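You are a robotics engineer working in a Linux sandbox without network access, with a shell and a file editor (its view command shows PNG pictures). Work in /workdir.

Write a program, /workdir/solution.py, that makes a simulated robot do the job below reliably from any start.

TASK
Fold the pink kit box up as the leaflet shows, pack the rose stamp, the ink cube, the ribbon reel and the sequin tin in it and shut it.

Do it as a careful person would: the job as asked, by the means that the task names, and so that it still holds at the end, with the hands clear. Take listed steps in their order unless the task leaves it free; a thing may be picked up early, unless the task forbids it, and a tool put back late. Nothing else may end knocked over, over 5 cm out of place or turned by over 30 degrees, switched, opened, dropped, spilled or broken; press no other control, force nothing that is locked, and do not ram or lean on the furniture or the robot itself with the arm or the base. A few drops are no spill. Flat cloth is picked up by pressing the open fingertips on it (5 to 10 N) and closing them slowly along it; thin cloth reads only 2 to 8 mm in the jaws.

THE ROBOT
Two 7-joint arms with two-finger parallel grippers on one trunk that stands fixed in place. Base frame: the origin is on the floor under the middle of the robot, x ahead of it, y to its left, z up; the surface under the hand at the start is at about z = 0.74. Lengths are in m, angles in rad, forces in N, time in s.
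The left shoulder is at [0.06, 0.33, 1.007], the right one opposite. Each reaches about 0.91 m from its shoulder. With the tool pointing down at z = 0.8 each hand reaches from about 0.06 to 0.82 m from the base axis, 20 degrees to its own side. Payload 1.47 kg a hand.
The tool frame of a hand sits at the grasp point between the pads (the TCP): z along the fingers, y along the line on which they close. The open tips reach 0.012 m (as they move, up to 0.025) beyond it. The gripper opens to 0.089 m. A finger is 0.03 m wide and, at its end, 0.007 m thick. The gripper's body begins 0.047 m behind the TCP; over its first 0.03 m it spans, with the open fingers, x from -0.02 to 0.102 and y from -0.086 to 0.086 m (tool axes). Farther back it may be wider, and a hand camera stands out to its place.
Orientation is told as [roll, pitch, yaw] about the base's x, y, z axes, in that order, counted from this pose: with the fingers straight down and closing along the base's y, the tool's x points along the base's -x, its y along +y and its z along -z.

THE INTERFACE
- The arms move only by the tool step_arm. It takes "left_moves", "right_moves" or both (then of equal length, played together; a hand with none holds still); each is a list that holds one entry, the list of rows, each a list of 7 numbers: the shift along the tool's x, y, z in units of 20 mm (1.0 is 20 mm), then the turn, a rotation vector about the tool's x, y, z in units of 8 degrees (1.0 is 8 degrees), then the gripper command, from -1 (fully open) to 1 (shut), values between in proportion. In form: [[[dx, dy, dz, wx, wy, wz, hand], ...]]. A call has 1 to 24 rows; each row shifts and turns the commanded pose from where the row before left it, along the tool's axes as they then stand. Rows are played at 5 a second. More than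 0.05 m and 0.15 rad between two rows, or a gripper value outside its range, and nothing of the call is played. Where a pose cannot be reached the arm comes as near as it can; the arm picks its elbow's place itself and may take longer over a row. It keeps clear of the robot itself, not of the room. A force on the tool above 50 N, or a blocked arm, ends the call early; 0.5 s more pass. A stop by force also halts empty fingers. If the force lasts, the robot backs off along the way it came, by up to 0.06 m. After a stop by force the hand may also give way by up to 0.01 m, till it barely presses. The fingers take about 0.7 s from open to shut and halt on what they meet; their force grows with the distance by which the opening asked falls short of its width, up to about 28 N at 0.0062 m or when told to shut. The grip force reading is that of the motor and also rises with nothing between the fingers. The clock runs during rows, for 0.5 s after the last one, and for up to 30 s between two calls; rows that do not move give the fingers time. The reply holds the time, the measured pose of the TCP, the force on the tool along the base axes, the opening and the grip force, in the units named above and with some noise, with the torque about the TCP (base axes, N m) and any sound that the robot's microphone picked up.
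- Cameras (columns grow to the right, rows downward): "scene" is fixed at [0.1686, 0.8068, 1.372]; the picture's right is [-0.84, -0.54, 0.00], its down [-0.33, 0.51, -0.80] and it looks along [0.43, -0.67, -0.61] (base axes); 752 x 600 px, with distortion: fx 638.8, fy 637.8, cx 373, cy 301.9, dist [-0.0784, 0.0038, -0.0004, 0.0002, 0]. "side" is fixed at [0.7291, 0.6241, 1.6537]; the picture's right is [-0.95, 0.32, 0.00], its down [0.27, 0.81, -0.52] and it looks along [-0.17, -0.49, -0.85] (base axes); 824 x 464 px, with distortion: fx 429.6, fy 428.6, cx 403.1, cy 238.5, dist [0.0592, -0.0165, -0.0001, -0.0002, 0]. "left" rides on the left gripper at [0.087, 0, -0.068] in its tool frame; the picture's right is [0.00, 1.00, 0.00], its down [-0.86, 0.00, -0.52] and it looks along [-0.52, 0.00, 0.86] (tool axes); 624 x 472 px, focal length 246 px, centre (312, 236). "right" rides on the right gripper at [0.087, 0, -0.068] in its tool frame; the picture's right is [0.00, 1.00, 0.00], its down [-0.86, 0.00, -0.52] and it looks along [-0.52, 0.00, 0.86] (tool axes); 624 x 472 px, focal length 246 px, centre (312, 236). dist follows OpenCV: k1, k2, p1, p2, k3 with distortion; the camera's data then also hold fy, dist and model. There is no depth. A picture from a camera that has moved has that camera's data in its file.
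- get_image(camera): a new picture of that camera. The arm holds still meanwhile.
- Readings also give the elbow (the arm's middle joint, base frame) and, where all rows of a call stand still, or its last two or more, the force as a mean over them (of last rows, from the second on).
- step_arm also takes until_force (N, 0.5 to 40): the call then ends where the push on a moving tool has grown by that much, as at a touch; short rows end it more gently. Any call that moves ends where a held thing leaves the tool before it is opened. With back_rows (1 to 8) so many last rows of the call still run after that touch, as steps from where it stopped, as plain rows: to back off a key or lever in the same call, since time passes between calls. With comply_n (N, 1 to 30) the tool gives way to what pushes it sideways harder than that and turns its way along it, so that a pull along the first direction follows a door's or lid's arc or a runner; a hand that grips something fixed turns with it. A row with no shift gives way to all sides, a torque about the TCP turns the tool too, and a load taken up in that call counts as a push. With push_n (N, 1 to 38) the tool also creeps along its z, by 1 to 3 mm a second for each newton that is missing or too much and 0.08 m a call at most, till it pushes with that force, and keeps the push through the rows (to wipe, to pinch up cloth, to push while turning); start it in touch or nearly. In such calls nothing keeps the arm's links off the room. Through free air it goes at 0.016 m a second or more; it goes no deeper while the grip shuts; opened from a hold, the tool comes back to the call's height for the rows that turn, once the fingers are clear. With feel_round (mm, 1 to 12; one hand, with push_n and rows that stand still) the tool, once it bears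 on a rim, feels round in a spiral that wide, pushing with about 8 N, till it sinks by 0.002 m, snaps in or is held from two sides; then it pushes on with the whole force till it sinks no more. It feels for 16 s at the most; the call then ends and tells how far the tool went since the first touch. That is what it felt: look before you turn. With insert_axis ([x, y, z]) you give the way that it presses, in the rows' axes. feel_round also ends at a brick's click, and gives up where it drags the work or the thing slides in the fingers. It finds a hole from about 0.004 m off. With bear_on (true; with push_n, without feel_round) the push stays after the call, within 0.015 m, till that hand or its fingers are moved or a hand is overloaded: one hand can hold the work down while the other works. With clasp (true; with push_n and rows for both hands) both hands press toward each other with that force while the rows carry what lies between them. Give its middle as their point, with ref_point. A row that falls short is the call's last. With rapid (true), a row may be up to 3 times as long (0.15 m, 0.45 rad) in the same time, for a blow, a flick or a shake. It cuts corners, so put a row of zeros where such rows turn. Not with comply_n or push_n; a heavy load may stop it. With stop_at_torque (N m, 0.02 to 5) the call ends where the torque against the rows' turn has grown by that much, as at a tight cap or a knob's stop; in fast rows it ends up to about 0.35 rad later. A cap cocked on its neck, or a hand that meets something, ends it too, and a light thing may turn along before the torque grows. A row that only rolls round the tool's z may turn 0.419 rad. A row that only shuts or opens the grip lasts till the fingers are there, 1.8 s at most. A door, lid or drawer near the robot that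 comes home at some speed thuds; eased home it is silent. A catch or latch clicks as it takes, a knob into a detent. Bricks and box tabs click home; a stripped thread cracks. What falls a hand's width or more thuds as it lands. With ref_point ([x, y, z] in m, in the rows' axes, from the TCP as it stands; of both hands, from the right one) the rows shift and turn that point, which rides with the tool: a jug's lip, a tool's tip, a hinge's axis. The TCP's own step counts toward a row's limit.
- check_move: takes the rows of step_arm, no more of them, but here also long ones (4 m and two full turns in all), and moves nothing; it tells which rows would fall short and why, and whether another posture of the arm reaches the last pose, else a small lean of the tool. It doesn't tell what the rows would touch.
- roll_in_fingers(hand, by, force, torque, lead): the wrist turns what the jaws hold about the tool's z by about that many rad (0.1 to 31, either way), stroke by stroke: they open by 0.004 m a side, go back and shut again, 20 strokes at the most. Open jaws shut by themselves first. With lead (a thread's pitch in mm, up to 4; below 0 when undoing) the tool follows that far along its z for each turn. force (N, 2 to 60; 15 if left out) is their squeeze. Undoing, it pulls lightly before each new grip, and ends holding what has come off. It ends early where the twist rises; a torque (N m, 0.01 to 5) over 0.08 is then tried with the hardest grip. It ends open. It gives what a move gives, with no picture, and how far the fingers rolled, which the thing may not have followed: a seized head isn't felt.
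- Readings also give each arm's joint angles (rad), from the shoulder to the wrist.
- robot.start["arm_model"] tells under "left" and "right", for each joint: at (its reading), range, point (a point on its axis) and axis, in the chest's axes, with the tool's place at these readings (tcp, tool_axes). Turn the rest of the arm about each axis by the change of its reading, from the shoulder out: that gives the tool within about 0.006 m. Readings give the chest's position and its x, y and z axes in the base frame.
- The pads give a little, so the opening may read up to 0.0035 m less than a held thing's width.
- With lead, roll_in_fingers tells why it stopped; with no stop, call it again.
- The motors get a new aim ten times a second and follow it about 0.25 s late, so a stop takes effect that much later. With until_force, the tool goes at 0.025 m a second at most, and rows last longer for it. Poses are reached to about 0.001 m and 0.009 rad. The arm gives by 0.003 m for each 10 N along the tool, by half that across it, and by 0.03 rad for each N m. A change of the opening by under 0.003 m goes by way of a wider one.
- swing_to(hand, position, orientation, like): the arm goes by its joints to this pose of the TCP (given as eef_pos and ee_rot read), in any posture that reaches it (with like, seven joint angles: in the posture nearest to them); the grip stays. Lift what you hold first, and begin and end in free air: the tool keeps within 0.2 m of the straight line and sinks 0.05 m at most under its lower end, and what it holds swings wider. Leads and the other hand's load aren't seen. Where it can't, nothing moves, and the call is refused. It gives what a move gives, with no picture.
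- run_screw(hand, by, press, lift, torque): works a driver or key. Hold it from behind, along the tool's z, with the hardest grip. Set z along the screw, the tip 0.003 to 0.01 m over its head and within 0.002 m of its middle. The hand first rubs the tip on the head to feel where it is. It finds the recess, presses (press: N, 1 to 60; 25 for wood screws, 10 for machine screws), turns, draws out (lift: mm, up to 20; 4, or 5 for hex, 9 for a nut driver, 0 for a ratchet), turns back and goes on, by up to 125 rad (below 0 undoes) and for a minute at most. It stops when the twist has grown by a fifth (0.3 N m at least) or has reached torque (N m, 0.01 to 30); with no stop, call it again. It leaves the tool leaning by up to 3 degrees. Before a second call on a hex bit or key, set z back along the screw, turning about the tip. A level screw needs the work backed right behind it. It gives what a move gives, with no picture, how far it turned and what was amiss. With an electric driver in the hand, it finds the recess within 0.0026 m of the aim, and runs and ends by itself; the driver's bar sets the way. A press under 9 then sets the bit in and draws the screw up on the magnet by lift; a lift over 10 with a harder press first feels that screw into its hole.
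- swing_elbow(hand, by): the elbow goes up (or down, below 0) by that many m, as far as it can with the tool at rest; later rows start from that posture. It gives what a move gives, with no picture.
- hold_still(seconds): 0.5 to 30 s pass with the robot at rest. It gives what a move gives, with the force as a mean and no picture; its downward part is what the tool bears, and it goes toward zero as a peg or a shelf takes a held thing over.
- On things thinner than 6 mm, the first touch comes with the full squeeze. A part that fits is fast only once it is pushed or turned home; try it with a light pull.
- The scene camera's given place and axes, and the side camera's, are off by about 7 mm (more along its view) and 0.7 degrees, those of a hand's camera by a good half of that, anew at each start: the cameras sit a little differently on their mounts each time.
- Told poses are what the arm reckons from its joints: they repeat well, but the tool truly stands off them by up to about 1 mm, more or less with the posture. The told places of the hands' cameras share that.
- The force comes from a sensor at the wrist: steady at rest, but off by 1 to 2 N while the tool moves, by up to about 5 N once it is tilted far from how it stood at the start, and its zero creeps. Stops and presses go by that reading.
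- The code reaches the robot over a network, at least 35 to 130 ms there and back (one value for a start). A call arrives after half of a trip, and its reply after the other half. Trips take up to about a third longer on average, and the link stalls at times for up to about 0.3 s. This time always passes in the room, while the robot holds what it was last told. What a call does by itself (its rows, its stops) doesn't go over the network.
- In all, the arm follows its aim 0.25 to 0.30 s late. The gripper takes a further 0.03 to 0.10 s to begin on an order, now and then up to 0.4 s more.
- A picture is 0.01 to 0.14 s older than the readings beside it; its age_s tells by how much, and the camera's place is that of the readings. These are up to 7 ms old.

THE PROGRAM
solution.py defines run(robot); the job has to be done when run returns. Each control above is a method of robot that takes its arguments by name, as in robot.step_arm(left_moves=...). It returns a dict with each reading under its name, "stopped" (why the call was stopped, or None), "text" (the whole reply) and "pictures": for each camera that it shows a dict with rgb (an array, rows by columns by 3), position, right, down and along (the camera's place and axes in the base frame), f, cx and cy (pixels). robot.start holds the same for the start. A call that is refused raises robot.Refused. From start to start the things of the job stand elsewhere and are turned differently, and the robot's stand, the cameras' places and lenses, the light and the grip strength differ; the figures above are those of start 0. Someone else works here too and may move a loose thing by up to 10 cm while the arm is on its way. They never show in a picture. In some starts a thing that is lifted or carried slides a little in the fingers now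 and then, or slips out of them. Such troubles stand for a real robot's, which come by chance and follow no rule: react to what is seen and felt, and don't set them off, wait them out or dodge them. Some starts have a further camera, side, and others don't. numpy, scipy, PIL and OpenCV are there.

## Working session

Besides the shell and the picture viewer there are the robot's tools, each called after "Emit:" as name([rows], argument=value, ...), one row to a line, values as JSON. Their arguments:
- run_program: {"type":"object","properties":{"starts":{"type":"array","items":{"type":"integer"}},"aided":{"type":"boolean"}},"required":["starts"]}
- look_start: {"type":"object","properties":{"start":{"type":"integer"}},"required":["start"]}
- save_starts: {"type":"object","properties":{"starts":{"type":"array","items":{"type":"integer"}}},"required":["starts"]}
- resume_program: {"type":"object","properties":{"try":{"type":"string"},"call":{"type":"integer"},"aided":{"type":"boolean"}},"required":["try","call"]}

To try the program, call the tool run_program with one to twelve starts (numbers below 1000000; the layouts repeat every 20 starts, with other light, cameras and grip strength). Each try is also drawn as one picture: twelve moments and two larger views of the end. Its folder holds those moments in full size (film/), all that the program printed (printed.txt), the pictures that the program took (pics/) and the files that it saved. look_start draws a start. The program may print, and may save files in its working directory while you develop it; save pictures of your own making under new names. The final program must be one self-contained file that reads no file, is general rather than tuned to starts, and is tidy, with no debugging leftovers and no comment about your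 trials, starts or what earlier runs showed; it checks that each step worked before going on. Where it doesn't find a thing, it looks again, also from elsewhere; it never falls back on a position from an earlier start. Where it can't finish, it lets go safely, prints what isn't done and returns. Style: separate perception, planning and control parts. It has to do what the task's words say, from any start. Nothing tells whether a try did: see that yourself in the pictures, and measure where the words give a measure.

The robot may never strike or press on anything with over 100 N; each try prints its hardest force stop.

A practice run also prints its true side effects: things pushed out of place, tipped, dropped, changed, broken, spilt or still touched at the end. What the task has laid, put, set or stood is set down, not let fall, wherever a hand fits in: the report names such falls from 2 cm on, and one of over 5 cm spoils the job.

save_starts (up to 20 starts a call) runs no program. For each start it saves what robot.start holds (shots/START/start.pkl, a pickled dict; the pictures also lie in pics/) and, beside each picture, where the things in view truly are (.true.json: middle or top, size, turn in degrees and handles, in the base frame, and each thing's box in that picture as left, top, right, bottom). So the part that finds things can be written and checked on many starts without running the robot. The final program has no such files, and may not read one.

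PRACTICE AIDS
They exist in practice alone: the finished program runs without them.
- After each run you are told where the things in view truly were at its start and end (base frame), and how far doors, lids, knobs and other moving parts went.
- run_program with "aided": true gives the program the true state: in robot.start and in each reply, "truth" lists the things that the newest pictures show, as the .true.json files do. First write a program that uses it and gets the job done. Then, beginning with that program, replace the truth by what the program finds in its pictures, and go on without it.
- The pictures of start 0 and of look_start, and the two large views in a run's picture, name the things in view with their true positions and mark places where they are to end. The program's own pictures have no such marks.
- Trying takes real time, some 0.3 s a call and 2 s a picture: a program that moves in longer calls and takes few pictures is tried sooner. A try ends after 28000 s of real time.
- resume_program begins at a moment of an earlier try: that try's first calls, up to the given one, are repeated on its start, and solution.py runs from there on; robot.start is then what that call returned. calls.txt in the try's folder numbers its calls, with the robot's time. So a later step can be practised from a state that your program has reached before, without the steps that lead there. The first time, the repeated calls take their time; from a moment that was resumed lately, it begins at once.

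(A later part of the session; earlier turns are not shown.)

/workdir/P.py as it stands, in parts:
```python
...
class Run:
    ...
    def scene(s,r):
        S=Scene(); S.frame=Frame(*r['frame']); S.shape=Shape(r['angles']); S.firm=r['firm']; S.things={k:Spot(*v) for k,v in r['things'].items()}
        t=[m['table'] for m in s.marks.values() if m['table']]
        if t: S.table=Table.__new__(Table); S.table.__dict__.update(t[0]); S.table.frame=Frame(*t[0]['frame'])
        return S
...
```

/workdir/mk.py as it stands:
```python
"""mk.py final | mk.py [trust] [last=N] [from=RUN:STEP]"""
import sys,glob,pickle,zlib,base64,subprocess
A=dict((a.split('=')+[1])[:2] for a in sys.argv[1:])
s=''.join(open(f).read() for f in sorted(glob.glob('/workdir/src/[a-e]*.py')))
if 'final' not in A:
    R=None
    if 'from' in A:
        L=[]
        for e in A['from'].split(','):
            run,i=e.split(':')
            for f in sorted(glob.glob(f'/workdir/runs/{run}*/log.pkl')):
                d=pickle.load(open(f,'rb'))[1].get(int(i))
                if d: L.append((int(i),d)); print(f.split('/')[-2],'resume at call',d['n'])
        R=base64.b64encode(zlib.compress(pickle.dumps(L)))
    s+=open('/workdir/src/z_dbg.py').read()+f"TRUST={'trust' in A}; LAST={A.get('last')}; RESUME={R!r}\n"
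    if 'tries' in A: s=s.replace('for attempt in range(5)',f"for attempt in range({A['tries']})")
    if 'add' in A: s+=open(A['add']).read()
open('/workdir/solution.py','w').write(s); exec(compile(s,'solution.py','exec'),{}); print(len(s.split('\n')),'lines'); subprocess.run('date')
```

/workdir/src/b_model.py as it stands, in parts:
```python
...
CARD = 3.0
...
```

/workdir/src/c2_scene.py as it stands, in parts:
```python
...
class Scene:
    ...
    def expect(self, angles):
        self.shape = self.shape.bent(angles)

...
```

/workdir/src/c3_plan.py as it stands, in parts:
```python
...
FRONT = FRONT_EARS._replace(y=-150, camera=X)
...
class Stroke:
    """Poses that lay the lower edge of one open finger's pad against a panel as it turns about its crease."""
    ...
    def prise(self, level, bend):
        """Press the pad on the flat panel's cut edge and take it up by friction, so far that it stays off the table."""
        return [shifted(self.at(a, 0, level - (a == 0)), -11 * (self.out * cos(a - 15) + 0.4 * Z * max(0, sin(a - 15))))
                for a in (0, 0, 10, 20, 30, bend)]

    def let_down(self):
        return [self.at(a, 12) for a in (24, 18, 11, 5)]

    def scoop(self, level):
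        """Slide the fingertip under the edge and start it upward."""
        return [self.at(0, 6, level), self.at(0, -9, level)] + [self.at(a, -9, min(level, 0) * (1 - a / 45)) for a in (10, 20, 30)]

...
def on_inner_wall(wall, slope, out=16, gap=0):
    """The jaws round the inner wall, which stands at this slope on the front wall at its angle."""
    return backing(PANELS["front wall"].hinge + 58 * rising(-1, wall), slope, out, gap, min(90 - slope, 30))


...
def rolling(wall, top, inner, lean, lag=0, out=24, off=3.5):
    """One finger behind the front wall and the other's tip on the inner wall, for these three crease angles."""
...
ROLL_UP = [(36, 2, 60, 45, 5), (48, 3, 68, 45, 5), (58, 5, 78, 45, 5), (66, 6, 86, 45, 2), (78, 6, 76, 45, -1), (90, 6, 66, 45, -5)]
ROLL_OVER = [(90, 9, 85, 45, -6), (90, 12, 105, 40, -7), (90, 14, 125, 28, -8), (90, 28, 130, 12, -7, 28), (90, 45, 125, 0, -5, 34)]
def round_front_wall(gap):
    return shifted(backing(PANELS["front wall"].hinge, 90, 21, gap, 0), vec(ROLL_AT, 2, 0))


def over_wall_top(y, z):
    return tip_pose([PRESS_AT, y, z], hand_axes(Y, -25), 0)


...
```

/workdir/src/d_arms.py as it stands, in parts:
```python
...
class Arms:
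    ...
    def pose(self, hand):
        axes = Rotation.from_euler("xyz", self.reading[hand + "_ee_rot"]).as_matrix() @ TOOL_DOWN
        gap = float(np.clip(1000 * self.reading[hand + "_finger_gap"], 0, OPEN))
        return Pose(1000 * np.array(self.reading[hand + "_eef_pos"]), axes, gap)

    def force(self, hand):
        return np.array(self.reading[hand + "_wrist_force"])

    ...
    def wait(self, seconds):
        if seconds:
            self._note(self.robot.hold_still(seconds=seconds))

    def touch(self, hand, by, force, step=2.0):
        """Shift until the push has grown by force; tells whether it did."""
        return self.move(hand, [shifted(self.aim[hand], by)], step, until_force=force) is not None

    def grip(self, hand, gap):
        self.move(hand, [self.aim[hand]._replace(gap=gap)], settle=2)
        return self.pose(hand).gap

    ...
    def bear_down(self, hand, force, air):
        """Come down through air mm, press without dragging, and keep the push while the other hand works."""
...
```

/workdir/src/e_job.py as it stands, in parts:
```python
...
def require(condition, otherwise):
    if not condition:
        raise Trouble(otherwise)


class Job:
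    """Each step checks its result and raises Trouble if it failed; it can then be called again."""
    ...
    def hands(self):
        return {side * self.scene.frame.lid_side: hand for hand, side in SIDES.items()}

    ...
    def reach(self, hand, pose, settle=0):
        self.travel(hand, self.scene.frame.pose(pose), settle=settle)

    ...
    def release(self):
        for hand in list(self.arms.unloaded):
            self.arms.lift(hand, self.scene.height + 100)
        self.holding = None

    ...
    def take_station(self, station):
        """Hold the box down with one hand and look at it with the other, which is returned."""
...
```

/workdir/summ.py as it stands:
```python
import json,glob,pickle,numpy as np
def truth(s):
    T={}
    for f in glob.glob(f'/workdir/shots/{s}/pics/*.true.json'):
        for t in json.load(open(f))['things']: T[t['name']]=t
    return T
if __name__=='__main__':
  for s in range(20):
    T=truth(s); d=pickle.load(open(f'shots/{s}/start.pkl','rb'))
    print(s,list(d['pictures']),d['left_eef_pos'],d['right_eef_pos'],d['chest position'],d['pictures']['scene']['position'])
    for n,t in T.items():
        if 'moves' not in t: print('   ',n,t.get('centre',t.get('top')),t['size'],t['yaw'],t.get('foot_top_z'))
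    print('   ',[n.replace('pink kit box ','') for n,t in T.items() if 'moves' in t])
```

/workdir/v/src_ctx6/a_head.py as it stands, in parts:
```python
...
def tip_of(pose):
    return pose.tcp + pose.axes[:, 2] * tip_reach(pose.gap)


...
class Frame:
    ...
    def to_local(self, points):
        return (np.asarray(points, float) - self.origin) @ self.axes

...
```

```bash
cd /workdir && cat src/c1_view.py; cat P.py; ls; ls runs | tail -20
```

```text
# =============================================================================
# Perception: pictures
# =============================================================================

CARD_COLOUR = np.exp([0.30, 0.0, 0.06])
PINK = np.float32([0.63, -1.0, 0.37])  # reads zero on grey and on wood
GREEN = np.float32([-1.0, 0.7, 0.7])  # reads near zero on pink and on wood
IS_CARD = 0.11  # pink over brightness


def white_balance(picture):
    """Gains that give the card, the largest pink thing in sight, its own colour."""
    pixels = cv2.blur(picture["rgb"].astype(np.float32) + 1, (5, 5)).reshape(-1, 3)
    red, green, blue = pixels.T
    card = pixels[(red * blue > 1.3 * green ** 2) & (red > 1.1 * blue) & (red > 60) & (red < 250)]
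    if len(card) < 300:
        return np.ones(3)
    return CARD_COLOUR / np.median(card / card[:, 1:2], axis=0)


class View:
    """A picture with its camera's place. mount corrects that: a shift and a turn in the camera's axes."""

    BLOCK = 4  # pixels

    def __init__(self, camera, picture, gains, mount, hands):
        self.mount = mount
        self.told_eye = 1000 * np.asarray(picture["position"], float)
        self.told_axes = np.column_stack([picture[name] for name in ("right", "down", "along")])
        self.focal = vec(picture["f"], picture.get("fy", picture["f"]))
        self.centre = vec(picture["cx"], picture["cy"]) - 0.5
        self.radial = np.asarray(picture.get("dist", (0, 0)))[:2]
        self.rgb = cv2.GaussianBlur((picture["rgb"] * gains).astype(np.float32) + 1, (0, 0), 0.7)
        self.clear = self._blocks_clear_of(hands, camera)

    def _blocks_clear_of(self, hands, camera):
        blocks = grid((1.5, 1.5), self.rgb.shape[1::-1], self.BLOCK, 1.0)
        rays = (blocks - [*self.centre, 0]) / [*self.focal, 1] @ self.told_axes.T
        clear = np.ones(rays.shape[:2], bool)
        for hand, pose in hands.items():
            for low, high in hand_boxes(pose.gap)[:-1 if hand == camera else None]:
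                enter, leave = crossing((self.eye - pose.tcp) @ pose.axes, rays @ pose.axes, low - 4, high + 4)
                clear &= enter.clip(0) > leave
        return np.pad(clear[1:-1, 1:-1], 1)

    @property
    def eye(self):
        return self.told_eye + self.told_axes @ self.mount[:3]

    def project(self, points):
        local = (points - self.eye) @ (self.told_axes @ turn(self.mount[3:], 1.0))
        flat = np.where(local[..., 2:] > 1, local[..., :2], 9.0) / np.maximum(local[..., 2:], 1)
        square = np.minimum((flat ** 2).sum(axis=-1, keepdims=True), 1.5)
        return flat * (1 + self.radial[0] * square + self.radial[1] * square ** 2) * self.focal + self.centre

    def colours(self, pixels):
        return cv2.remap(self.rgb, pixels.astype(np.float32), None, cv2.INTER_LINEAR, borderMode=cv2.BORDER_REPLICATE)

    def shows(self, pixels):
        """Which pixels lie in the picture with neither hand in the way."""
        blocks = (pixels // self.BLOCK).clip(0, vec(*self.clear.shape) - 1).astype(int)
        return self.clear[blocks[..., 0], blocks[..., 1]]

    def from_above(self, points):
        """The colours at a grid of points, and which of them are really seen."""
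        pixels = self.project(points)
        return self.colours(pixels), self.shows(pixels)


def pinkness(colours):
    return colours @ PINK / (colours.mean(axis=-1) + 5)


def tint(colours):
    """Red over green, blue over green and brightness, as logarithms."""
    red, green, blue = np.moveaxis(np.log(colours + 8), -1, 0)
    return np.stack([red - green, blue - green, green], axis=-1)


def is_wood(colours):
    return (np.abs(tint(colours)[..., 1] + 0.28) < 0.16) & (np.abs(pinkness(colours)) < 0.06)


# =============================================================================
# Perception: the box
# =============================================================================

WORKSPACE = vec(100, -760), vec(1060, 760)


def search_box(views, shape, table):
    """The frame, to some mm, in which most of the shape falls on pink."""
    cell, reach = 6.0, 64
    points = shape.surface(12)
    levels = np.round(points[:, 2] / 20) * 20
    votes = {}
    for level in np.unique(levels):
        seen = [view.from_above(grid(*WORKSPACE, cell, table + max(level, CARD))) for view in views]
        vote = sum(np.where(pinkness(colours) > IS_CARD, 1.0, -1.0) * shown for colours, shown in seen)
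        votes[level] = np.pad(vote / np.maximum(sum(shown for _, shown in seen), 1), reach).astype(np.float32)
    best = []
    for yaw in np.arange(-180.0, 180.0, 2.5):
        cells = np.round(points @ turn(Z, yaw).T / cell).astype(int)[:, :2] + reach
        score = 0
        for level, vote in votes.items():
            stencil = np.zeros((2 * reach + 1,) * 2, np.float32)
            np.add.at(stencil, tuple(cells[levels == level].T), 1)
            score = score + cv2.matchTemplate(vote, stencil, cv2.TM_CCORR)
        best.append((score.max(), yaw, np.unravel_index(score.argmax(), score.shape)))
    _, yaw, at = max(best)
    return Frame([*(WORKSPACE[0] + cell * np.array(at)), table], wrap(yaw, 180), 1 if -90 <= yaw < 90 else -1)


def visible_edges(view, frame, shape, names, spacing):
    """The panels' edge points in sight: where, their pixels, the picture's way off the card, and if card lies there too."""
    eye = frame.to_local(view.eye)
    points, along, off = shape.edges(names, eye, spacing)
    pixels, ahead, beside = (view.project(frame.to_base(p)) for p in (points, points + along, points + off))
    normals = unit((ahead - pixels)[:, ::-1] * (1, -1) + 1e-9)
    scale = ((beside - pixels) * normals).sum(axis=1, keepdims=True)
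    normals, scale = normals * np.sign(scale), np.abs(scale).clip(0.01)
    seen = (scale[:, 0] > 0.15) & view.shows(pixels) & (shape.first_hit(eye, points - off) > 0.99)
    on_card = np.isfinite(np.minimum(*(shape.first_hit(eye, points + off * step / scale) for step in (1.5, 4))))
    return points[seen], pixels[seen], normals[seen], on_card[seen]


def pink_profiles(view, pixels, normals, steps):
    colours = view.colours(pixels[:, None] + steps[:, None] * normals[:, None])
    return colours @ PINK, pinkness(colours)


def match_outline(view, frame, shape, firm, reach):
    """Pair outline points that lie on the table or on firm panels with the nearby pixels where the pink ends."""
    parts = []
    for names, highest in (([name for name in PANELS if name not in firm], 2 * CARD), (["floor", *firm], np.inf)):
        points, pixels, normals, on_card = visible_edges(view, frame, shape, names, 6)
        parts.append(np.hstack([points, pixels, normals])[~on_card & (points[:, 2] < highest)])
    points, pixels, normals = np.hsplit(np.vstack(parts), [3, 5])
    if not len(points):
        return points, pixels, normals, 0
    steps = np.arange(-reach - 3, reach + 3.1, 0.5)
    pink, share = pink_profiles(view, pixels, normals, steps)
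    inside, outside, fall = pink[:, :-12], pink[:, 12:], pink[:, 4:-8] - pink[:, 8:-4]
    ends = (share[:, :-12] > IS_CARD) & (outside < 0.5 * inside)
    peak = (fall * ends).argmax(axis=1)[:, None]
    weights = (fall - 0.5 * np.take_along_axis(fall, peak, 1)).clip(1e-6) * (np.abs(np.arange(fall.shape[1]) - peak) < 6)
    found = pixels + normals * (weights @ steps[6:-6] / weights.sum(axis=1))[:, None]
    good = ends.any(axis=1)
    return points[good], found[good], normals[good], len(points)


MOUNT_DOUBT = vec(4, 4, 5, 0.4, 0.4, 0.4)


def fit_box(views, frame, shape, firm=(), mounts=()):
    """Refine the frame, and the given camera mounts, on the outline; also returns the share of it that fits."""
    told = np.ravel(mounts)

    def moved(change):
        for mount, values in zip(mounts, change[3:].reshape(-1, 6)):
            mount[:] = values
        return Frame(frame.origin + change[:3] * (X + Y), frame.yaw + change[2], frame.lid_side)

    def misses(change):
        trial = moved(change)
        return np.concatenate([((view.project(trial.to_base(points)) - found) * normals).sum(axis=1)
                               for view, (points, found, normals, _) in zip(views, matches)])

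    def costs(change):
        miss = misses(change)
        doubt = np.r_[10, 10, 3, np.tile(MOUNT_DOUBT / 3, len(mounts))]
        return np.r_[miss / (1 + (miss / tolerance) ** 2) ** 0.4, change / doubt]

    change = np.r_[0, 0, 0, told]
    for reach, tolerance in ((16, 5), (8, 2), (5, 1), (4, 0.7)):
        matches = [match_outline(view, moved(change), shape, firm, reach) for view in views]
        change = optimize.least_squares(costs, change).x
    fitting = np.sum(np.abs(misses(change)) < 3.0)
    return moved(change), fitting / max(sum(match[3] for match in matches), 40)


def edge_support(views, frame, shape, names):
    """How clearly the pink falls off along the panels' cut edges in the pictures, from 0 to 1."""
    total, count = 0.0, 8
    for view in views:
        points, pixels, normals, _ = visible_edges(view, frame, shape, names, 5)
        if len(points):
            pink, share = pink_profiles(view, pixels, normals, vec(-2.5, -1.0, 1.0))
            fall = (pink[:, 1] - pink[:, 2]) / pink.max(axis=1).clip(1)
            total += (fall.clip(0, 1) * (share[:, 0] > IS_CARD)).sum()
            count += len(points)
    return total / count


# dev: load the perception parts
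import glob,pickle,json,time,sys
src=''.join(open(f'/workdir/src/{n}').read() for n in sorted(__import__('os').listdir('/workdir/src')) if n[0] in 'abc' or n.startswith(('d_','e_')))
exec(compile(src,'src','exec'))
from vz import load,tile
from summ import truth
np.set_printoptions(precision=2,suppress=True,linewidth=200)
def start_views(s,cams=('left','right')):
    st=pickle.load(open(f'/workdir/shots/{s}/start.pkl','rb'))
    class R: start=st
    A=Arms(R); hands={h:A.pose(h) for h in SIDES}
    return [View(c,st['pictures'][c],white_balance(st['pictures'][c]),np.zeros(6),hands) for c in cams if c in st['pictures']]
def survey_views(run):
    log,z=pickle.load(open(f'/workdir/runs/{run}/views.pkl','rb'))
    gains={}; mounts={}; V=[]
    for c,p,h in log:
        gains.setdefault(c,white_balance(p)); mounts.setdefault(c,np.zeros(6))
        V.append(View(c,p,gains[c],mounts[c],{k:Pose(*v) for k,v in h.items()}))
    f=search_box(V[:2],Shape({}),z)
    f,q=fit_box(V[2:10],f,Shape({})); f,q=fit_box(V[2:10],f,Shape({}),mounts=[mounts[h] for h in SIDES])
    return V,f,q
def u8(c): return np.ascontiguousarray(np.clip(c,0,255).astype(np.uint8)[:,:,::-1])
class Run:
    def __init__(s,pre):
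        s.dir=sorted(glob.glob(f'/workdir/runs/{pre}*'))[0]; s.log,s.marks=pickle.load(open(s.dir+'/log.pkl','rb'))
        calls=[int(l.split()[0]) for l in open(s.dir+'/calls.txt') if 'get_image' in l]
        pics=sorted(glob.glob(s.dir+'/pics/*.png'),key=lambda p:int(p.split('/')[-1].split('_')[0]))
        s.pic=dict(zip(calls[::-1],pics[::-1]))
    def views(s,r): return [View(c,load(s.pic[n]),g,m,{k:Pose(*v) for k,v in h.items()}) for c,n,g,m,h in r['views']]
    def scene(s,r):
        S=Scene(); S.frame=Frame(*r['frame']); S.shape=Shape(r['angles']); S.firm=r['firm']; S.things={k:Spot(*v) for k,v in r['things'].items()}
        t=[m['table'] for m in s.marks.values() if m['table']]
        if t: S.table=Table.__new__(Table); S.table.__dict__.update(t[0]); S.table.frame=Frame(*t[0]['frame'])
        return S
    def at(s,n,kind=None,arg=None): return [r for r in s.log if r['n']==n and kind in(None,r['kind']) and (arg is None or r['args'][0]==arg)][0]
P.py
e1.py
e2.py
e3.py
ed.py
lg
lib0.py
mk.py
mk.sh
pics
py
runs
s1.py
shots
solution.py
src
start0
summ.py
t1.py
t2.py
t3.py
t4.py
t5.py
t6.py
t7.py
t8.py
t9.py
tj.py
v
vz.py
x1.py
043_start25
043_start28
043_start29
043_start30
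043_start37
044_start45
044_start47
045_start45
046_start45
047_start40
047_start43
047_start49
047_start50
047_start57
047_start59
048_start50
049_start57
050_start50
051_start57
052_start57
```

```bash
cd /workdir && for r in 051 052; do echo == $r; ./lg $r 8 11; done; ./lg 049 8 11 | head -60
```

```text
== 051
STEP 8 crease the top of the front wall call 162 t 0
F165 q0.94 err 0.3,-0.1,-0.1 
 167 touch l -0.9,-159.9,3.4 g88.9 F0.4,0.4,-0.2  
 168 prise l 0.7,-151.2,3.5 g89.0 F0.2,-6.6,2.9  
 169 prise l 0.5,-137.0,35.9 g89.0 F-2.6,-14.6,7.8 b442,11,180 IW=25.4 WT=15.1
 170 prise l 0.8,-163.1,9.0 g88.9 F0.4,0.3,-0.1  IW=7.5 WT=0.7
 171 crease_front l 1.3,-142.6,23.2 g89.0 F1.4,-8.3,2.0  IW=19.8 WT=10.6
 172 crease_front l 0.6,-151.1,16.8 g9.9 F1.5,3.5,0.0  IW=24.4 WT=13.8 FW=10.3
 173 grip l 0.5,-148.0,18.0 g3.3 F2.1,7.3,-0.2  IW=34.8 WT=15.3 FW=8.2
 174 crease_front l -1.3,-149.4,11.0 g3.3 F4.3,11.6,2.2 b442,12,-180 IW=52.6 WT=14.5 FW=0.7
 175 crease_front l -1.6,-147.3,11.2 g3.3 F2.2,5.7,1.9 b441,13,-180 IW=74.8 WT=13.8 FW=0.1
 176 crease_front l -1.5,-145.2,11.0 g3.3 F3.0,0.8,1.9  IW=90.6 WT=13.2
 177 crease_front l -1.6,-143.4,9.9 g3.3 F4.2,-1.0,4.5  IW=108.3 WT=11.5
 179 crease_front l -1.3,-144.8,15.8 g3.3 F-1.9,-1.3,-0.3  IW=90.7 WT=8.5 FW=5.5
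 180 crease_front l 0.3,-107.5,65.9 g2.9 F0.2,-0.6,-5.4 b442,13,180 tilt1 IW=48.9 WT=3.2 FW=66.3 LFE=85 RFE=86
 181 crease_front l 0.6,-133.4,46.8 g3.3 F0.9,6.8,-6.0 b442,13,180 IW=55.4 WT=2.7 FW=38.9 LFE=83 RFE=84
 182 grip l 0.5,-132.0,47.3 g29.9 F0.7,0.3,0.0  IW=54.8 FW=30.5
 183 crease_front l 0.7,-127.8,94.7 g29.9 F0.5,0.4,-0.4  
STEP 9 raise the front wall call 183 t 370
STEP 10 roll the inner wall over and lock it call 183 t 370
F186 q0.35 err 0.4,0.3,0.4 
 188 lock_front l 1.0,-72.3,67.7 g56.3 F-2.5,-4.1,2.6  IW=53.2 WT=-3.6 FW=86.6 LS=82 RS=85 LFE=89 RFE=89
 189 lock_front l 1.2,-80.1,64.9 g54.3 F-13.5,-12.9,28.4  IW=74.8 WT=-13.2 FW=77.8 LFE=87
 190 lock_front l 3.1,-84.7,39.7 g49.5 F-2.9,-16.1,4.8 b444,11,180 IW=110.5 WT=-0.9 FW=55.5 LFE=83 RFE=84
 191 lock_front l 3.0,-80.1,35.6 g46.0 F0.6,-9.7,1.6 b443,10,180 IW=117.4 WT=0.1 FW=62.6 LS=89 RS=89 LFE=92 RFE=87
 192 lock_front l 2.4,-74.9,32.3 g45.1 F2.8,-1.9,-0.1  IW=118.6 WT=-0.4 FW=71.9 LS=92 RS=92 LFE=104 RFE=105
 193 lock_front l 2.4,-75.6,28.2 g48.0 F3.0,-0.6,2.3  IW=113.3 WT=4.1 FW=75.4 RFE=108
 194 lock_front l 2.3,-76.0,28.2 g48.4 F2.7,4.9,2.7  IW=112.9 FW=76.2
 195 lock_front l 2.4,-76.0,28.1 g48.4 F-0.8,4.3,11.1  FW=76.5
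 196 lock_front l 2.4,-76.3,28.0 g48.4 F-4.9,5.1,18.6  WT=4.6 FW=76.2 LFE=102
 197 grip l 2.5,-75.9,28.1 g48.4 F-1.1,1.0,0.0  IW=112.1 WT=4.9 FW=76.5 LS=90 RS=88 LFE=97 RFE=88
  [198] stopped in row 11 (left hand): the held thing left the tool; the commanded pose is now the measured one
  [199] stopped in row 5 (left hand): the held thing left the tool; the commanded pose is now the measured one
 201 touch l -2.4,-82.3,39.3 g0.0 F-10.2,1.2,10.1  LS=85 LFE=85
PRINT 201 DONE t 401
== 052
STEP 8 crease the top of the front wall call 162 t 0
F165 q0.94 err 0.3,-0.1,-0.1 
 167 touch l -0.6,-160.3,3.8 g88.9 F0.4,0.5,-0.2  
 168 prise l 0.6,-151.0,3.0 g89.0 F0.6,-8.7,2.1 b442,12,180 
 169 prise l 0.4,-134.5,37.8 g89.0 F-2.1,-13.9,8.3 b442,10,180 IW=29.9 WT=14.2
 170 crease_front l 1.9,-146.8,49.9 g53.2 F-5.4,-15.3,15.3 b443,9,179 IW=48.1 WT=5.8
 171 crease_front l 4.6,-161.7,38.8 g20.9 F0.8,-0.1,0.0 b445,5,179 IW=27.2 WT=0.8
  [171] stopped in row 6 (left hand): the force on the tool passed its limit at 52 N (the readings are from after the stop); the commanded p
PRINT 171 Could not crease the top of the front wall: stopped in row 6 (left hand): the force on the tool passed its limit at 52 N (the read
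 172 grip l 5.0,-161.5,40.7 g34.8 F0.4,0.2,0.0 b446,6,179 
PRINT 174 GAVE UP crease the top of the front wall
STEP 8 crease the top of the front wall call 162 t 0
F165 q0.94 err 0.4,-0.2,-0.2 
 167 touch l -0.9,-160.4,3.5 g88.9 F0.3,0.5,-0.2  
 168 prise l 0.9,-151.3,3.5 g89.0 F0.5,-8.2,2.9 b442,12,180 
 169 prise l 0.4,-138.8,38.8 g89.0 F-0.4,-9.4,2.8 b442,11,180 IW=15.0 WT=18.1 FW=4.1
 170 prise l 0.4,-163.2,9.9 g88.9 F0.3,0.3,-0.2  IW=-0.4 WT=3.0 FW=0.3
 171 crease_front l 0.3,-149.9,3.6 g88.9 F0.1,-2.2,-0.1  
 172 crease_front l 0.4,-78.1,48.1 g88.9 F1.0,-2.4,0.3  IW=12.8 WT=96.0 FW=7.4
 173 crease_front l 0.2,-154.5,45.0 g88.9 F0.4,0.3,-0.3  IW=3.4 WT=46.9 FW=1.0
F176 q0.72 err 0.5,1.2,0.0 
MEASURE 176 wall top 44.0 true 46.9
STEP 9 raise the front wall call 176 t 349
F179 q0.72 err 0.4,1.2,0.0 
 181 raise_front l 0.9,-153.4,19.6 g8.4 F0.6,0.5,-0.4  
 182 grip l 0.8,-153.0,20.0 g3.3 F1.9,3.1,-0.2  IW=4.7 WT=48.1 FW=0.6
 183 raise_front l 0.3,-146.7,37.3 g2.9 F1.0,1.5,-4.1  IW=3.0 WT=45.6 FW=17.3
 184 raise_front l 0.2,-129.8,58.5 g2.9 F-1.8,-0.8,-3.5 b442,12,180 IW=0.6 WT=39.2 FW=42.3
 185 raise_front l 0.4,-104.0,71.3 g2.9 F0.0,-1.5,-4.5  IW=-0.8 WT=33.1 FW=67.7 LFE=86 RFE=87
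 186 raise_front l 0.4,-79.7,73.2 g2.9 F0.5,-2.4,-2.0  IW=-1.7 WT=29.2 FW=88.6 LS=83 LFE=90 RFE=89
 188 raise_front l 0.8,-121.3,63.3 g3.3 F2.4,0.6,-0.1 b442,11,180 IW=0.6 WT=41.9 FW=49.3 LFE=83 RFE=84
 189 grip l 0.5,-121.2,63.1 g24.9 F0.5,0.3,-0.1  
 190 raise_front l 0.9,-120.0,112.4 g24.9 F0.2,0.5,-0.1  
STEP 10 roll the inner wall over and lock it call 190 t 376
F193 q0.33 err 0.4,0.9,0.2 
 195 lock_front l 0.9,-149.3,62.9 g8.8 F0.3,0.4,0.1  
 196 lock_front l 0.7,-135.6,59.7 g25.3 F0.1,0.7,-0.2  
 197 lock_front l 0.6,-123.4,62.1 g27.9 F0.6,0.5,-0.3  IW=2.3 WT=48.4 FW=55.9 RS=85
 198 lock_front l 1.4,-108.2,61.4 g32.8 F0.1,0.1,0.0  IW=3.5 WT=56.2 FW=64.6 RFE=86
 199 lock_front l 1.0,-92.8,55.8 g34.1 F1.0,-0.1,1.4  IW=5.5 WT=68.6 FW=72.1 LFE=86
 200 lock_front l 1.4,-84.3,55.4 g34.3 F0.0,-0.3,0.9  WT=65.8 FW=80.0 LFE=88 RFE=88
 201 lock_front l 1.5,-77.4,56.0 g32.3 F0.9,-1.9,1.6  IW=4.5 WT=55.1 FW=90.3 LFE=98 RFE=95
 202 lock_front l 1.6,-74.7,44.7 g40.5 F-0.1,-0.7,4.2  IW=8.8 WT=70.4 FW=90.6 LS=85 RFE=97
 203 lock_front l 1.7,-75.4,40.3 g36.7 F1.0,-0.3,3.5  WT=84.2 LS=89 RS=89 LFE=94 RFE=94
  [203] stopped in row 1 (left hand): the held thing left the tool; the commanded pose is now the measured one
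 204 lock_front l 1.2,-74.7,35.7 g37.2 F1.2,-0.8,5.4  IW=12.5 WT=90.9
 205 lock_front l 1.4,-77.2,33.3 g27.5 F1.1,-2.4,6.1 b442,11,180 IW=29.3 WT=97.8 FW=89.6 LS=90 RS=90 LFE=92 RFE=92
 206 lock_front l 1.2,-77.7,30.1 g24.4 F0.1,-1.9,5.9  IW=44.1 FW=90.0
 207 lock_front l -0.2,-78.6,24.9 g25.5 F-0.9,-0.0,3.6  IW=53.0 FW=90.5 LFE=90 RFE=90
 208 lock_front l 0.0,-79.9,23.9 g20.5 F-2.1,-0.5,10.8  IW=60.5 WT=97.2 FW=90.0
 209 lock_front l 0.2,-81.0,23.5 g19.6 F-1.6,0.6,9.7  IW=63.5 WT=96.3 FW=88.8
 210 lock_front l 0.1,-81.5,24.2 g18.0 F-2.3,1.9,10.0  IW=72.9 WT=89.6
 211 lock_front l 0.0,-81.8,24.5 g18.0 F-2.9,-0.8,12.1  IW=73.2
 212 lock_front l 0.2,-81.9,24.4 g18.0 F-9.0,-4.4,27.0  IW=73.9 WT=89.0
 213 grip l -0.0,-81.3,25.2 g30.8 F0.6,2.9,0.8  IW=65.4 WT=84.8 FW=87.9
 215 touch l -0.2,-82.6,56.0 g0.0 F-0.3,1.4,4.3  IW=57.9 WT=63.7 LS=90 RS=90 LFE=89 RFE=88
PRINT 215 DONE t 415
```

```bash
cd /workdir && cat > x1.py <<'EOF'
FINE=('IW','WT','FW')
def crease_front(self):
    arms, hand = self.arms, self.take_station(FRONT)
    stroke = Stroke("inner wall", 0, X)
    level = self.prise(hand, stroke, 40) + 0.5
    self.stroke(hand, stroke.let_down(), 15)
    self.stroke(hand, stroke.scoop(level), 5)
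    self.stroke(hand, [on_inner_wall(0, *s) for s in ((45, 38, 60), (58, 34, 35))], 5, until_force=25)
    self.stroke(hand, [on_inner_wall(0, *s) for s in ((60, 20, 12),)], 5, 1, until_force=25)
    require(0.8 < arms.grip(hand, 0) < 8, "the inner wall is not in the jaws")
    self.stroke(hand, [on_inner_wall(0, 90, 20)], 5)
    arms.touch(hand, -19 * Z, 12, 1.5)
    out = self.scene.frame.to_local(tip_of(arms.pose(hand)))[2] - CARD / 2
    self.stroke(hand, [on_inner_wall(0, a, out) for a in (90, 105, 120)], 3, 2, pressing=14)
    self.stroke(hand, [on_inner_wall(*s, out) for s in ((0, 105), (20, 100), (42, 108), (65, 120))], 8, 1)
    self.stroke(hand, [on_inner_wall(32, 98, out)], 12)
    self.arms.grip(hand, 30)
    self.stroke(hand, [on_inner_wall(28, 90, 66, 30)], 20)
    self.scene.expect({"front wall": 30, "wall top": 3, "inner wall": 55})
def lock_front(self):
    arms, hand = self.arms, self.take_station(FRONT)
    self.reach(hand, rolling(28, 0, 55, 45, 0, 70, 20))
    self.stroke(hand, [rolling(28, 0, 55, 45, 0, 24, 18)], 20)
    for state in ROLL_UP+ROLL_OVER:
        self.stroke(hand, [rolling(*state)], 7)
        require(arms.force(hand)[2] < 32, "the inner wall jams")
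    self.stroke(hand, [round_front_wall(13)], 5, 1)
    other = self.hands[1]
    self.release()
    self.stroke(other, [over_wall_top(55, 100), over_wall_top(-84, 85), over_wall_top(-84, 68)], 20)
    arms.bear_down(other, 18, 6)
    for gap in (12, 11, 10, 9):
        self.stroke(hand, [round_front_wall(gap)], 5, 2)
    arms.grip(hand, 30)
    arms.wait(2)
    self.scene.expect({"front wall": 90, "wall top": 90, "inner wall": 90})
Job.crease_front, Job.raise_front, Job.lock_front = crease_front, lambda s: 0, lock_front
EOF
./py mk.py trust tries=1 last=11 from=047_start57:8 add=x1.py
```

```text
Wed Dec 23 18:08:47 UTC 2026
047_start57 resume at call 162
1724 lines
```

Emit:
resume_program(try="047_start57", call=162, aided=true)

```text
start 57: the program ran to its end; ended at 395 s after 39 calls; force stops 0; side effects: none; picture: runs/053_start57/film.png
truly, at the start (base frame, m): pink kit box middle [0.567, -0.015, 0.741], turned -174.0 degrees; rose stamp middle [0.541, -0.428, 0.751], turned 18.0 degrees; pink kit box inside top [0.568, -0.017, 0.743], turned -174.0 degrees; ink cube middle [0.54, 0.239, 0.75], turned 62.0 degrees; ribbon reel middle [0.455, -0.435, 0.75], turned -65.0 degrees; sequin tin middle [0.557, 0.35, 0.751], turned -29.0 degrees; pink kit box right front ear middle [0.447, 0.088, 0.741], turned to -0.0 degrees (shut 90.0, open 0.0); pink kit box inner wall middle [0.55, 0.156, 0.741], turned to 0.0 degrees (shut 90.0, open 0.0); pink kit box wall top middle [0.553, 0.128, 0.741], turned to -0.0 degrees (shut 90.0, open 0.0); pink kit box right back ear middle [0.47, -0.14, 0.741], turned to 0.0 degrees (shut 90.0, open 0.0); pink kit box front wall middle [0.556, 0.099, 0.741], turned to -0.0 degrees (shut 90.0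, open 0.0); pink kit box right lid wing middle [0.492, -0.252, 0.741], turned to 0.0 degrees (shut 90.0, open 0.0); pink kit box right side middle [0.458, -0.026, 0.741], turned to 0.0 degrees (shut 90.0, open 0.0); pink kit box lid middle [0.591, -0.238, 0.741], turned to 0.0 degrees (shut 90.0, open 0.0); pink kit box back wall middle [0.579, -0.129, 0.741], turned to -0.0 degrees (shut 90.0, open 0.0); pink kit box left front ear middle [0.664, 0.111, 0.741], turned to -0.0 degrees (shut 90.0, open 0.0)
truly, at the end (base frame, m): pink kit box middle [0.441, 0.012, 0.741], turned -180.0 degrees; rose stamp middle [0.541, -0.428, 0.751], turned 18.0 degrees; pink kit box inside top [0.441, 0.01, 0.743], turned -180.0 degrees; ink cube middle [0.587, 0.272, 0.75], turned 60.0 degrees; ribbon reel middle [0.455, -0.435, 0.75], turned -65.0 degrees; sequin tin middle [0.557, 0.35, 0.751], turned -29.0 degrees; pink kit box inner wall middle [0.441, 0.121, 0.806], turned to 65.9 degrees (shut 90.0, open 0.0); pink kit box left front ear middle [0.498, 0.102, 0.77], turned to 83.2 degrees (shut 90.0, open 0.0); pink kit box wall top middle [0.44, 0.135, 0.784], turned to 12.9 degrees (shut 90.0, open 0.0); pink kit box right back ear middle [0.384, -0.076, 0.769], turned to 86.3 degrees (shut 90.0, open 0.0); pink kit box left back ear middle [0.5, -0.076, 0.77], turned to 83.8 degrees (shut 90.0, open 0.0); pink kit box front wall middle [0.441, 0.118, 0.761], turned to 50.6 degrees (shut 90.0, open 0.0); pink kit box right side middle [0.355, 0.012, 0.767], turned to 85.8 degrees (shut 90.0, open 0.0); pink kit box back wall middle [0.442, -0.103, 0.742], turned to 0.3 degrees (shut 90.0, open 0.0); pink kit box left side middle [0.528, 0.013, 0.767], turned to 84.2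 degrees (shut 90.0, open 0.0); pink kit box right front ear middle [0.384, 0.1, 0.769], turned to 84.1 degrees (shut 90.0, open 0.0)
truly, parts that move: pink kit box right front ear turns from 90 (shut) to 0 (open) degrees: -0 at the start, -0 to 91.1 on the way, 84.1 at the end; pink kit box inner wall turns from 90 (shut) to 0 (open) degrees: 0 at the start, 0 to 114.9 on the way, 65.9 at the end; pink kit box wall top turns from 90 (shut) to 0 (open) degrees: -0 at the start, -0.7 to 30.6 on the way, 12.9 at the end; pink kit box right back ear turns from 90 (shut) to 0 (open) degrees: 0 at the start, 0 to 86.4 on the way, 86.3 at the end; pink kit box front wall turns from 90 (shut) to 0 (open) degrees: -0 at the start, -0.1 to 90.5 on the way, 50.6 at the end; pink kit box right lid wing turns from 90 (shut) to 0 (open) degrees: 0 at the start, 0 to 0 on the way, 0 at the end; pink kit box right side turns from 90 (shut) to 0 (open) degrees: 0 at the start, 0 to 86.7 on the way, 85.8 at the end; pink kit box lid turns from 90 (shut) to 0 (open) degrees: 0 at the start, 0 to 0 on the way, 0 at the end
197 Could not roll the inner wall over and lock it: the inner wall jams
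201 GAVE UP roll the inner wall over and lock it
```

```bash
cd /workdir && ./lg 053 8 11
```

```text
STEP 8 crease the top of the front wall call 162 t 0
F165 q0.94 err 0.3,-0.1,-0.1 
 167 touch l -0.9,-159.8,3.3 g88.9 F0.3,0.3,-0.2  
 168 prise l 0.6,-151.1,3.5 g89.0 F0.1,-6.7,2.5 b442,12,180 
 169 prise l 0.3,-138.0,34.7 g89.0 F-0.7,-13.4,6.2 b442,11,180 IW=23.5 WT=14.8
 170 crease_front l 0.0,-164.2,8.4 g88.9 F0.3,-0.0,-0.1  IW=6.7 WT=0.1
 171 crease_front l 1.1,-142.9,24.1 g89.0 F1.2,-9.4,2.3  IW=18.8 WT=10.2 FW=0.6
 172 crease_front l 0.7,-151.6,38.3 g35.2 F0.6,-0.5,-1.1  IW=17.6 WT=10.6 FW=14.6
 173 crease_front l 0.4,-154.6,22.3 g12.8 F-0.0,-2.8,0.0  IW=17.9 FW=14.9
 174 grip l 0.4,-149.8,22.3 g3.5 F1.2,5.7,-0.1  IW=33.1 WT=15.2 FW=9.5
 175 crease_front l 0.6,-145.1,21.9 g3.3 F0.5,6.4,0.2  IW=65.6 WT=15.5 FW=7.0
 176 touch l 2.5,-145.7,9.4 g3.3 F1.9,3.9,1.5  IW=78.1 WT=9.5 FW=1.2
 177 crease_front l 0.4,-144.2,6.7 g3.3 F5.2,3.9,6.9 b441,12,-180 IW=110.4 WT=9.1 FW=-0.1
 178 crease_front l -0.7,-112.0,58.2 g3.3 F3.3,-0.1,-5.1  IW=51.6 WT=5.3 FW=62.8 RFE=86
 179 crease_front l -0.8,-136.7,38.3 g3.3 F3.5,3.2,-2.1  IW=60.2 WT=5.0 FW=32.3 RFE=84
 180 grip l -1.2,-136.6,38.3 g29.9 F0.7,0.5,-0.2  IW=57.2 WT=4.6 FW=28.1
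 181 crease_front l -1.1,-127.8,93.5 g29.9 F0.5,0.7,-0.1  
STEP 9 raise the front wall call 181 t 368
STEP 10 roll the inner wall over and lock it call 181 t 368
F184 q0.33 err 0.1,0.3,1.0 
 186 lock_front l 37.4,-168.5,42.6 g8.8 F0.1,0.3,-0.3  
 187 lock_front l 38.1,-150.0,47.2 g26.4 F0.2,-0.4,0.2  IW=62.6 FW=29.9
 188 lock_front l 38.2,-133.0,54.6 g26.4 F1.1,-0.8,0.1  IW=68.7 WT=5.9 FW=41.7
 189 lock_front l 38.2,-117.5,55.1 g29.3 F0.8,-0.6,1.0  IW=79.1 WT=7.8 FW=50.3
 190 lock_front l 38.5,-106.5,54.2 g27.9 F-0.0,-2.4,2.1  IW=84.8 WT=8.2 FW=58.0
 191 lock_front l 38.8,-94.2,57.2 g27.9 F1.1,-2.1,1.2  IW=77.6 WT=7.3 FW=72.3 LS=82 RS=85 LFE=86 RFE=87
 192 lock_front l 38.0,-81.0,56.6 g26.4 F1.1,-1.5,0.2  IW=67.8 WT=6.0 FW=89.0 LFE=89 RFE=90
 193 lock_front l 38.5,-79.2,47.6 g31.2 F0.7,-1.0,2.9  IW=84.0 WT=9.1 FW=90.5
 194 lock_front l 38.6,-79.0,41.9 g27.9 F0.9,0.1,4.7  IW=103.7 WT=12.3 LFE=91 RFE=91
 195 lock_front l 38.7,-80.1,42.2 g22.4 F-3.2,-0.6,13.4  IW=110.8 WT=14.5 FW=89.6 LFE=90 RFE=90
 196 lock_front l 38.7,-80.3,42.7 g19.6 F-7.5,-1.5,23.4  IW=113.2 WT=19.7 FW=90.5 LS=84 LFE=91 RFE=91
 197 lock_front l 39.2,-81.3,40.1 g18.0 F-10.2,-2.5,32.0  IW=114.9 WT=30.6 LS=85
PRINT 197 Could not roll the inner wall over and lock it: the inner wall jams
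 198 grip l 39.2,-81.1,41.9 g34.8 F0.6,0.8,2.6  IW=105.6 WT=20.9 FW=86.0 LFE=89 RFE=89
  [200] stopped in row 8 (right hand): the held thing left the tool; the commanded pose is now the measured one
PRINT 201 GAVE UP roll the inner wall over and lock it
```

```bash
cd /workdir && for r in 048 050; do echo == $r; ./lg $r 10 11; done; for s in 40 43 49 50 57 59; do echo == $s; ./lg 047_start$s 10 11 | head -22 | cut -c1-125; done
```

```text
== 048
STEP 10 roll the inner wall over and lock it call 230 t 465
F233 q0.25 err -0.2,-3.4,0.6 
 235 lock_front r -0.9,-150.1,61.7 g9.7 F-0.1,0.1,-0.2  
 236 lock_front r -0.6,-136.4,58.4 g25.5 F-0.3,0.2,-0.3  
 237 lock_front r -1.6,-124.0,60.9 g28.4 F-0.2,-0.1,-0.1  IW=0.9 WT=49.0 FW=55.9
 238 lock_front r -0.9,-109.1,60.1 g32.3 F0.0,-0.3,0.6  IW=1.8 WT=56.1 FW=65.2 LS=85 LFE=86 RFE=85
 239 lock_front r -0.5,-93.4,55.6 g34.8 F0.2,-0.2,1.7  IW=3.7 WT=66.8 FW=73.8 RFE=86
 240 lock_front r -0.8,-84.9,55.0 g34.3 F-0.4,-0.8,0.5  FW=79.9 LFE=88
 241 lock_front r -0.4,-77.5,55.3 g32.8 F-1.3,-2.6,1.6  IW=3.2 WT=56.4 FW=90.5 LFE=95 RFE=98
 242 lock_front r -0.3,-75.1,44.1 g40.0 F-1.7,-1.7,4.1  IW=6.5 WT=73.6 LS=86 RS=86 LFE=97
 243 lock_front r 0.1,-75.2,37.4 g37.6 F-1.5,-1.6,5.9  IW=12.8 WT=86.3 LS=89 RS=89
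 244 lock_front r 0.2,-77.3,34.7 g28.8 F-1.6,-1.9,6.2  IW=24.1 WT=97.7 FW=89.1 LFE=91 RFE=91
 245 lock_front r 0.4,-78.3,31.2 g24.4 F-0.4,-2.3,5.3  IW=42.3 FW=89.4
 246 lock_front r 0.0,-78.7,26.8 g26.0 F-0.3,0.1,3.1  IW=51.3
 247 lock_front r 0.1,-80.5,25.0 g19.6 F-2.1,-0.7,9.4  IW=61.7 WT=96.8 LFE=90 RFE=90
 248 lock_front r 0.5,-81.1,24.6 g19.1 F-1.4,1.7,8.0  IW=63.2 WT=96.4 FW=88.8
 249 lock_front r 0.3,-81.6,24.8 g18.0 F-0.7,2.6,8.5  IW=71.3 WT=90.7
 250 lock_front r 0.3,-81.8,25.3 g18.0 F-3.1,0.3,11.3  
 251 lock_front r 0.4,-81.8,25.2 g18.0 F-9.9,-2.4,24.3  IW=72.2 WT=90.1
 252 grip r -0.2,-81.5,26.1 g30.4 F-1.2,1.8,1.4  IW=62.8 WT=86.3 FW=87.9
 254 touch r 0.2,-83.6,56.1 g0.0 F-0.9,1.2,3.3  IW=57.0 WT=64.6 LS=90 RS=90 LFE=88 RFE=88
PRINT 254 DONE t 501
== 050
STEP 10 roll the inner wall over and lock it call 230 t 465
F233 q0.23 err 0.2,-1.7,0.6 
 235 lock_front r -1.1,-149.8,61.7 g9.7 F-0.5,-0.1,0.1  
 236 lock_front r -0.4,-78.0,54.9 g32.3 F0.1,-2.1,0.2  IW=3.1 WT=57.6 FW=90.0 LS=85 LFE=94 RFE=97
 237 lock_front r -0.5,-75.5,44.0 g40.5 F-0.2,-1.0,3.9  IW=6.8 WT=74.0 FW=89.6 LS=86 RS=86 LFE=96
 238 lock_front r -1.1,-76.1,43.1 g40.5 F-0.2,-0.2,0.0  IW=5.3 WT=76.5 FW=90.2 LS=88 RS=88 LFE=92 RFE=94
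  [238] stopped in row 1 (right hand): the held thing left the tool; the commanded pose is now the measured one
 239 lock_front r 0.5,-75.0,36.5 g37.6 F-1.8,-1.6,4.3  IW=9.7 WT=91.2 FW=90.5 RS=90
 240 lock_front r 0.9,-77.3,34.8 g29.3 F-1.8,-2.8,4.7  IW=23.2 WT=97.6 FW=89.1 LS=90 LFE=90 RFE=91
 241 lock_front r 1.1,-78.1,31.0 g24.4 F-2.8,-3.0,6.0  IW=42.4 FW=89.5
 242 lock_front r 1.7,-76.2,22.1 g28.4 F-0.8,-3.0,6.4  IW=49.3 FW=90.2
 243 lock_front r 1.6,-75.1,14.6 g30.4 F-0.6,-2.9,5.7  IW=52.4
 244 lock_front r 1.3,-77.0,14.3 g26.0 F2.5,-2.1,1.4  IW=58.1 WT=97.1
 245 lock_front r 1.3,-79.2,14.7 g22.9 F2.2,-0.7,-2.1  IW=62.9 WT=96.6 FW=88.8
 246 lock_front r 1.1,-79.7,15.3 g22.4 F3.7,4.3,-4.6  IW=63.9 WT=95.9
 247 lock_front r 0.5,-79.6,15.9 g22.0 F2.5,3.3,-0.4 b491,-81,-1 IW=65.4 WT=94.9
 248 lock_front r 0.7,-80.0,16.4 g22.0 F-0.5,1.7,3.2  IW=66.3 WT=94.3
 249 lock_front r 0.8,-80.0,16.4 g21.6 F-4.6,2.5,14.4  IW=67.1 WT=93.6
 250 lock_front r 0.8,-80.1,16.4 g21.6 F-8.0,1.1,20.7  IW=67.9 WT=93.1
 251 grip r 0.5,-79.7,17.1 g30.4 F0.5,2.8,-0.3  IW=68.6 WT=85.4 FW=88.2
 253 touch r 1.2,-83.5,52.0 g0.0 F-0.2,0.7,3.1  IW=54.6 WT=75.0 FW=25.1 LS=91 RS=90 LFE=89 RFE=91
PRINT 253 DONE t 502
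== 40
== 43
== 49
STEP 10 roll the inner wall over and lock it call 219 t 444
F222 q0.20 err 0.2,-1.1,0.0 
 224 lock_front r 0.4,-154.8,57.8 g8.4 F-0.4,0.3,-0.1  
 225 lock_front r 0.5,-83.1,44.6 g43.2 F0.3,-0.5,5.0  IW=11 WT=81 FW=75 LFE=91 RFE=95
 226 lock_front r 0.6,-77.7,38.0 g41.2 F-0.2,0.5,5.5  IW=14 WT=91 FW=80 LS=90 RS=90 LFE=95 RFE=100
 227 lock_front r 0.5,-77.5,39.0 g36.0 F-4.0,-2.2,14.9  IW=28 WT=84 RS=92
 228 lock_front r 0.7,-77.8,40.1 g31.9 F-9.2,-2.3,23.0  IW=56 WT=64 FW=82 LFE=89 RFE=99
 229 lock_front r -0.5,-77.7,23.1 g24.1 F0.1,1.8,0.8  IW=84 WT=71 FW=88 LS=88 RS=88 RFE=89
  [229] stopped in row 2 (right hand): the held thing left the tool; the commanded pose is now the measured one
 230 lock_front r -0.4,-79.2,22.8 g24.1 F-0.6,2.9,-0.2  IW=86
 231 lock_front r -0.6,-82.5,21.0 g17.7 F-1.6,3.0,0.9  IW=94 WT=76
 232 grip r -0.7,-83.9,21.3 g9.3 F-1.2,0.6,2.5  IW=110 WT=70 FW=90
 233 grip r -0.8,-84.2,21.5 g30.4 F-0.1,-0.2,-0.1  
 235 touch r 0.0,-84.3,56.1 g0.0 F-1.7,-1.1,3.1  
 237 touch r 45.0,-84.2,56.0 g0.0 F-1.1,-1.1,3.4  
 239 touch r -44.9,-85.1,56.2 g0.0 F-1.0,-1.0,2.1  
PRINT 239 Could not roll the inner wall over and lock it: the tabs did not click
  [241] stopped in row 8 (left hand): the held thing left the tool; the commanded pose is now the measured one
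  [246] the right forearm leant on something, up to 69 N
  [246] stopped in row 11 (right hand): the arm was blocked (forearm on something outside); the commanded pose is now the mea
PRINT 246 Could not roll the inner wall over and lock it: stopped in row 11 (right hand): the arm was blocked (forearm on som
PRINT 246 GAVE UP roll the inner wall over and lock it
== 50
STEP 10 roll the inner wall over and lock it call 226 t 455
F229 q0.25 err 0.1,0.1,-0.2 
 231 lock_front r -1.2,-154.2,57.8 g8.4 F-0.3,-0.0,0.0  
 232 lock_front r -0.6,-83.0,44.2 g42.9 F-1.1,-0.8,3.7  IW=8 WT=82 FW=78 LFE=91 RFE=96
 233 lock_front r -0.2,-78.6,37.2 g40.0 F-1.8,-0.5,4.1  IW=11 WT=93 FW=81 LS=90 RS=91 LFE=94 RFE=99
 234 lock_front r -0.2,-78.9,38.2 g34.3 F-5.0,-1.7,14.4  IW=28 WT=85 RFE=98
 235 lock_front r 0.3,-78.2,30.8 g27.9 F-0.3,1.1,2.6  IW=52 FW=87 LFE=89 RFE=89
  [235] stopped in row 2 (right hand): the held thing left the tool; the commanded pose is now the measured one
 236 lock_front r 0.7,-78.7,29.2 g25.5 F-0.2,3.6,2.5  IW=58
 237 lock_front r 0.3,-79.8,24.1 g23.1 F-0.9,2.5,2.7  IW=63 WT=91 FW=89 RS=89
 238 lock_front r 0.6,-80.8,23.1 g19.6 F-0.3,4.6,4.1  IW=68 WT=93
 239 grip r 0.4,-81.2,23.2 g18.5 F-2.8,2.6,5.4  IW=74 WT=89
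 240 grip r 0.1,-80.5,23.8 g29.9 F-1.7,2.1,1.7  IW=65 WT=86
PRINT 240 Could not roll the inner wall over and lock it: the inner wall is not down inside
  [242] stopped in row 8 (left hand): the held thing left the tool; the commanded pose is now the measured one
F255 q0.86 err 0.6,-0.2,-0.3 
SPOT 255 rose stamp 846.5,-308.5 err 1.5,2.5 1
SPOT 255 ink cube 486.5,343.5 err 0.5,-1.5 -0
SPOT 255 ribbon reel 563.5,-432.5 err 1.5,0.5 0
SPOT 255 sequin tin 796.0,290.0 err -1.0,0.0 0
F259 q0.28 err 0.1,-18.1,-0.3 
F259 q0.60 err -0.2,-25.0,-0.4 
== 57
== 59
STEP 10 roll the inner wall over and lock it call 202 t 384
F205 q0.25 err 0.0,-1.8,0.4 
 207 lock_front r 0.1,-153.8,57.9 g9.7 F-0.4,-0.1,0.4  
 208 lock_front r 0.5,-83.3,45.0 g43.2 F-0.7,-1.4,5.3  IW=9 WT=83 FW=74 LFE=89 RFE=93
 209 lock_front r 0.5,-79.0,38.8 g39.7 F-1.8,-2.1,8.3  IW=12 WT=93 FW=77 LS=90 RS=90 LFE=92 RFE=97
 210 lock_front r 0.5,-77.8,38.4 g34.8 F-4.9,-1.2,16.5  IW=35 WT=80 FW=80 RS=92
 211 lock_front r 0.6,-77.4,38.1 g28.9 F-8.9,-1.0,23.3  IW=83 WT=44 FW=85 LFE=89
 212 lock_front r -1.3,-77.3,22.0 g24.0 F0.3,3.4,-0.2  IW=85 WT=70 FW=88 RS=89 RFE=89
  [212] stopped in row 2 (right hand): the held thing left the tool; the commanded pose is now the measured one
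 213 lock_front r -1.0,-79.8,21.9 g24.0 F-1.7,3.6,-0.7  IW=89
 214 lock_front r -1.1,-82.9,21.3 g17.5 F-2.7,3.8,1.1  IW=95 WT=76 FW=89
 215 grip r -0.5,-84.2,21.3 g9.2 F-3.9,2.4,2.4 b442,-82,1 IW=109 WT=71
 216 grip r -0.7,-84.1,21.8 g30.5 F-0.2,-0.2,0.0  IW=105 WT=74
 218 touch r 0.7,-85.4,54.6 g0.0 F-1.2,-0.5,2.4  IW=94 WT=85
  [218] heard: click, click
STEP 11 fold the lid's far wing in call 218 t 412
```

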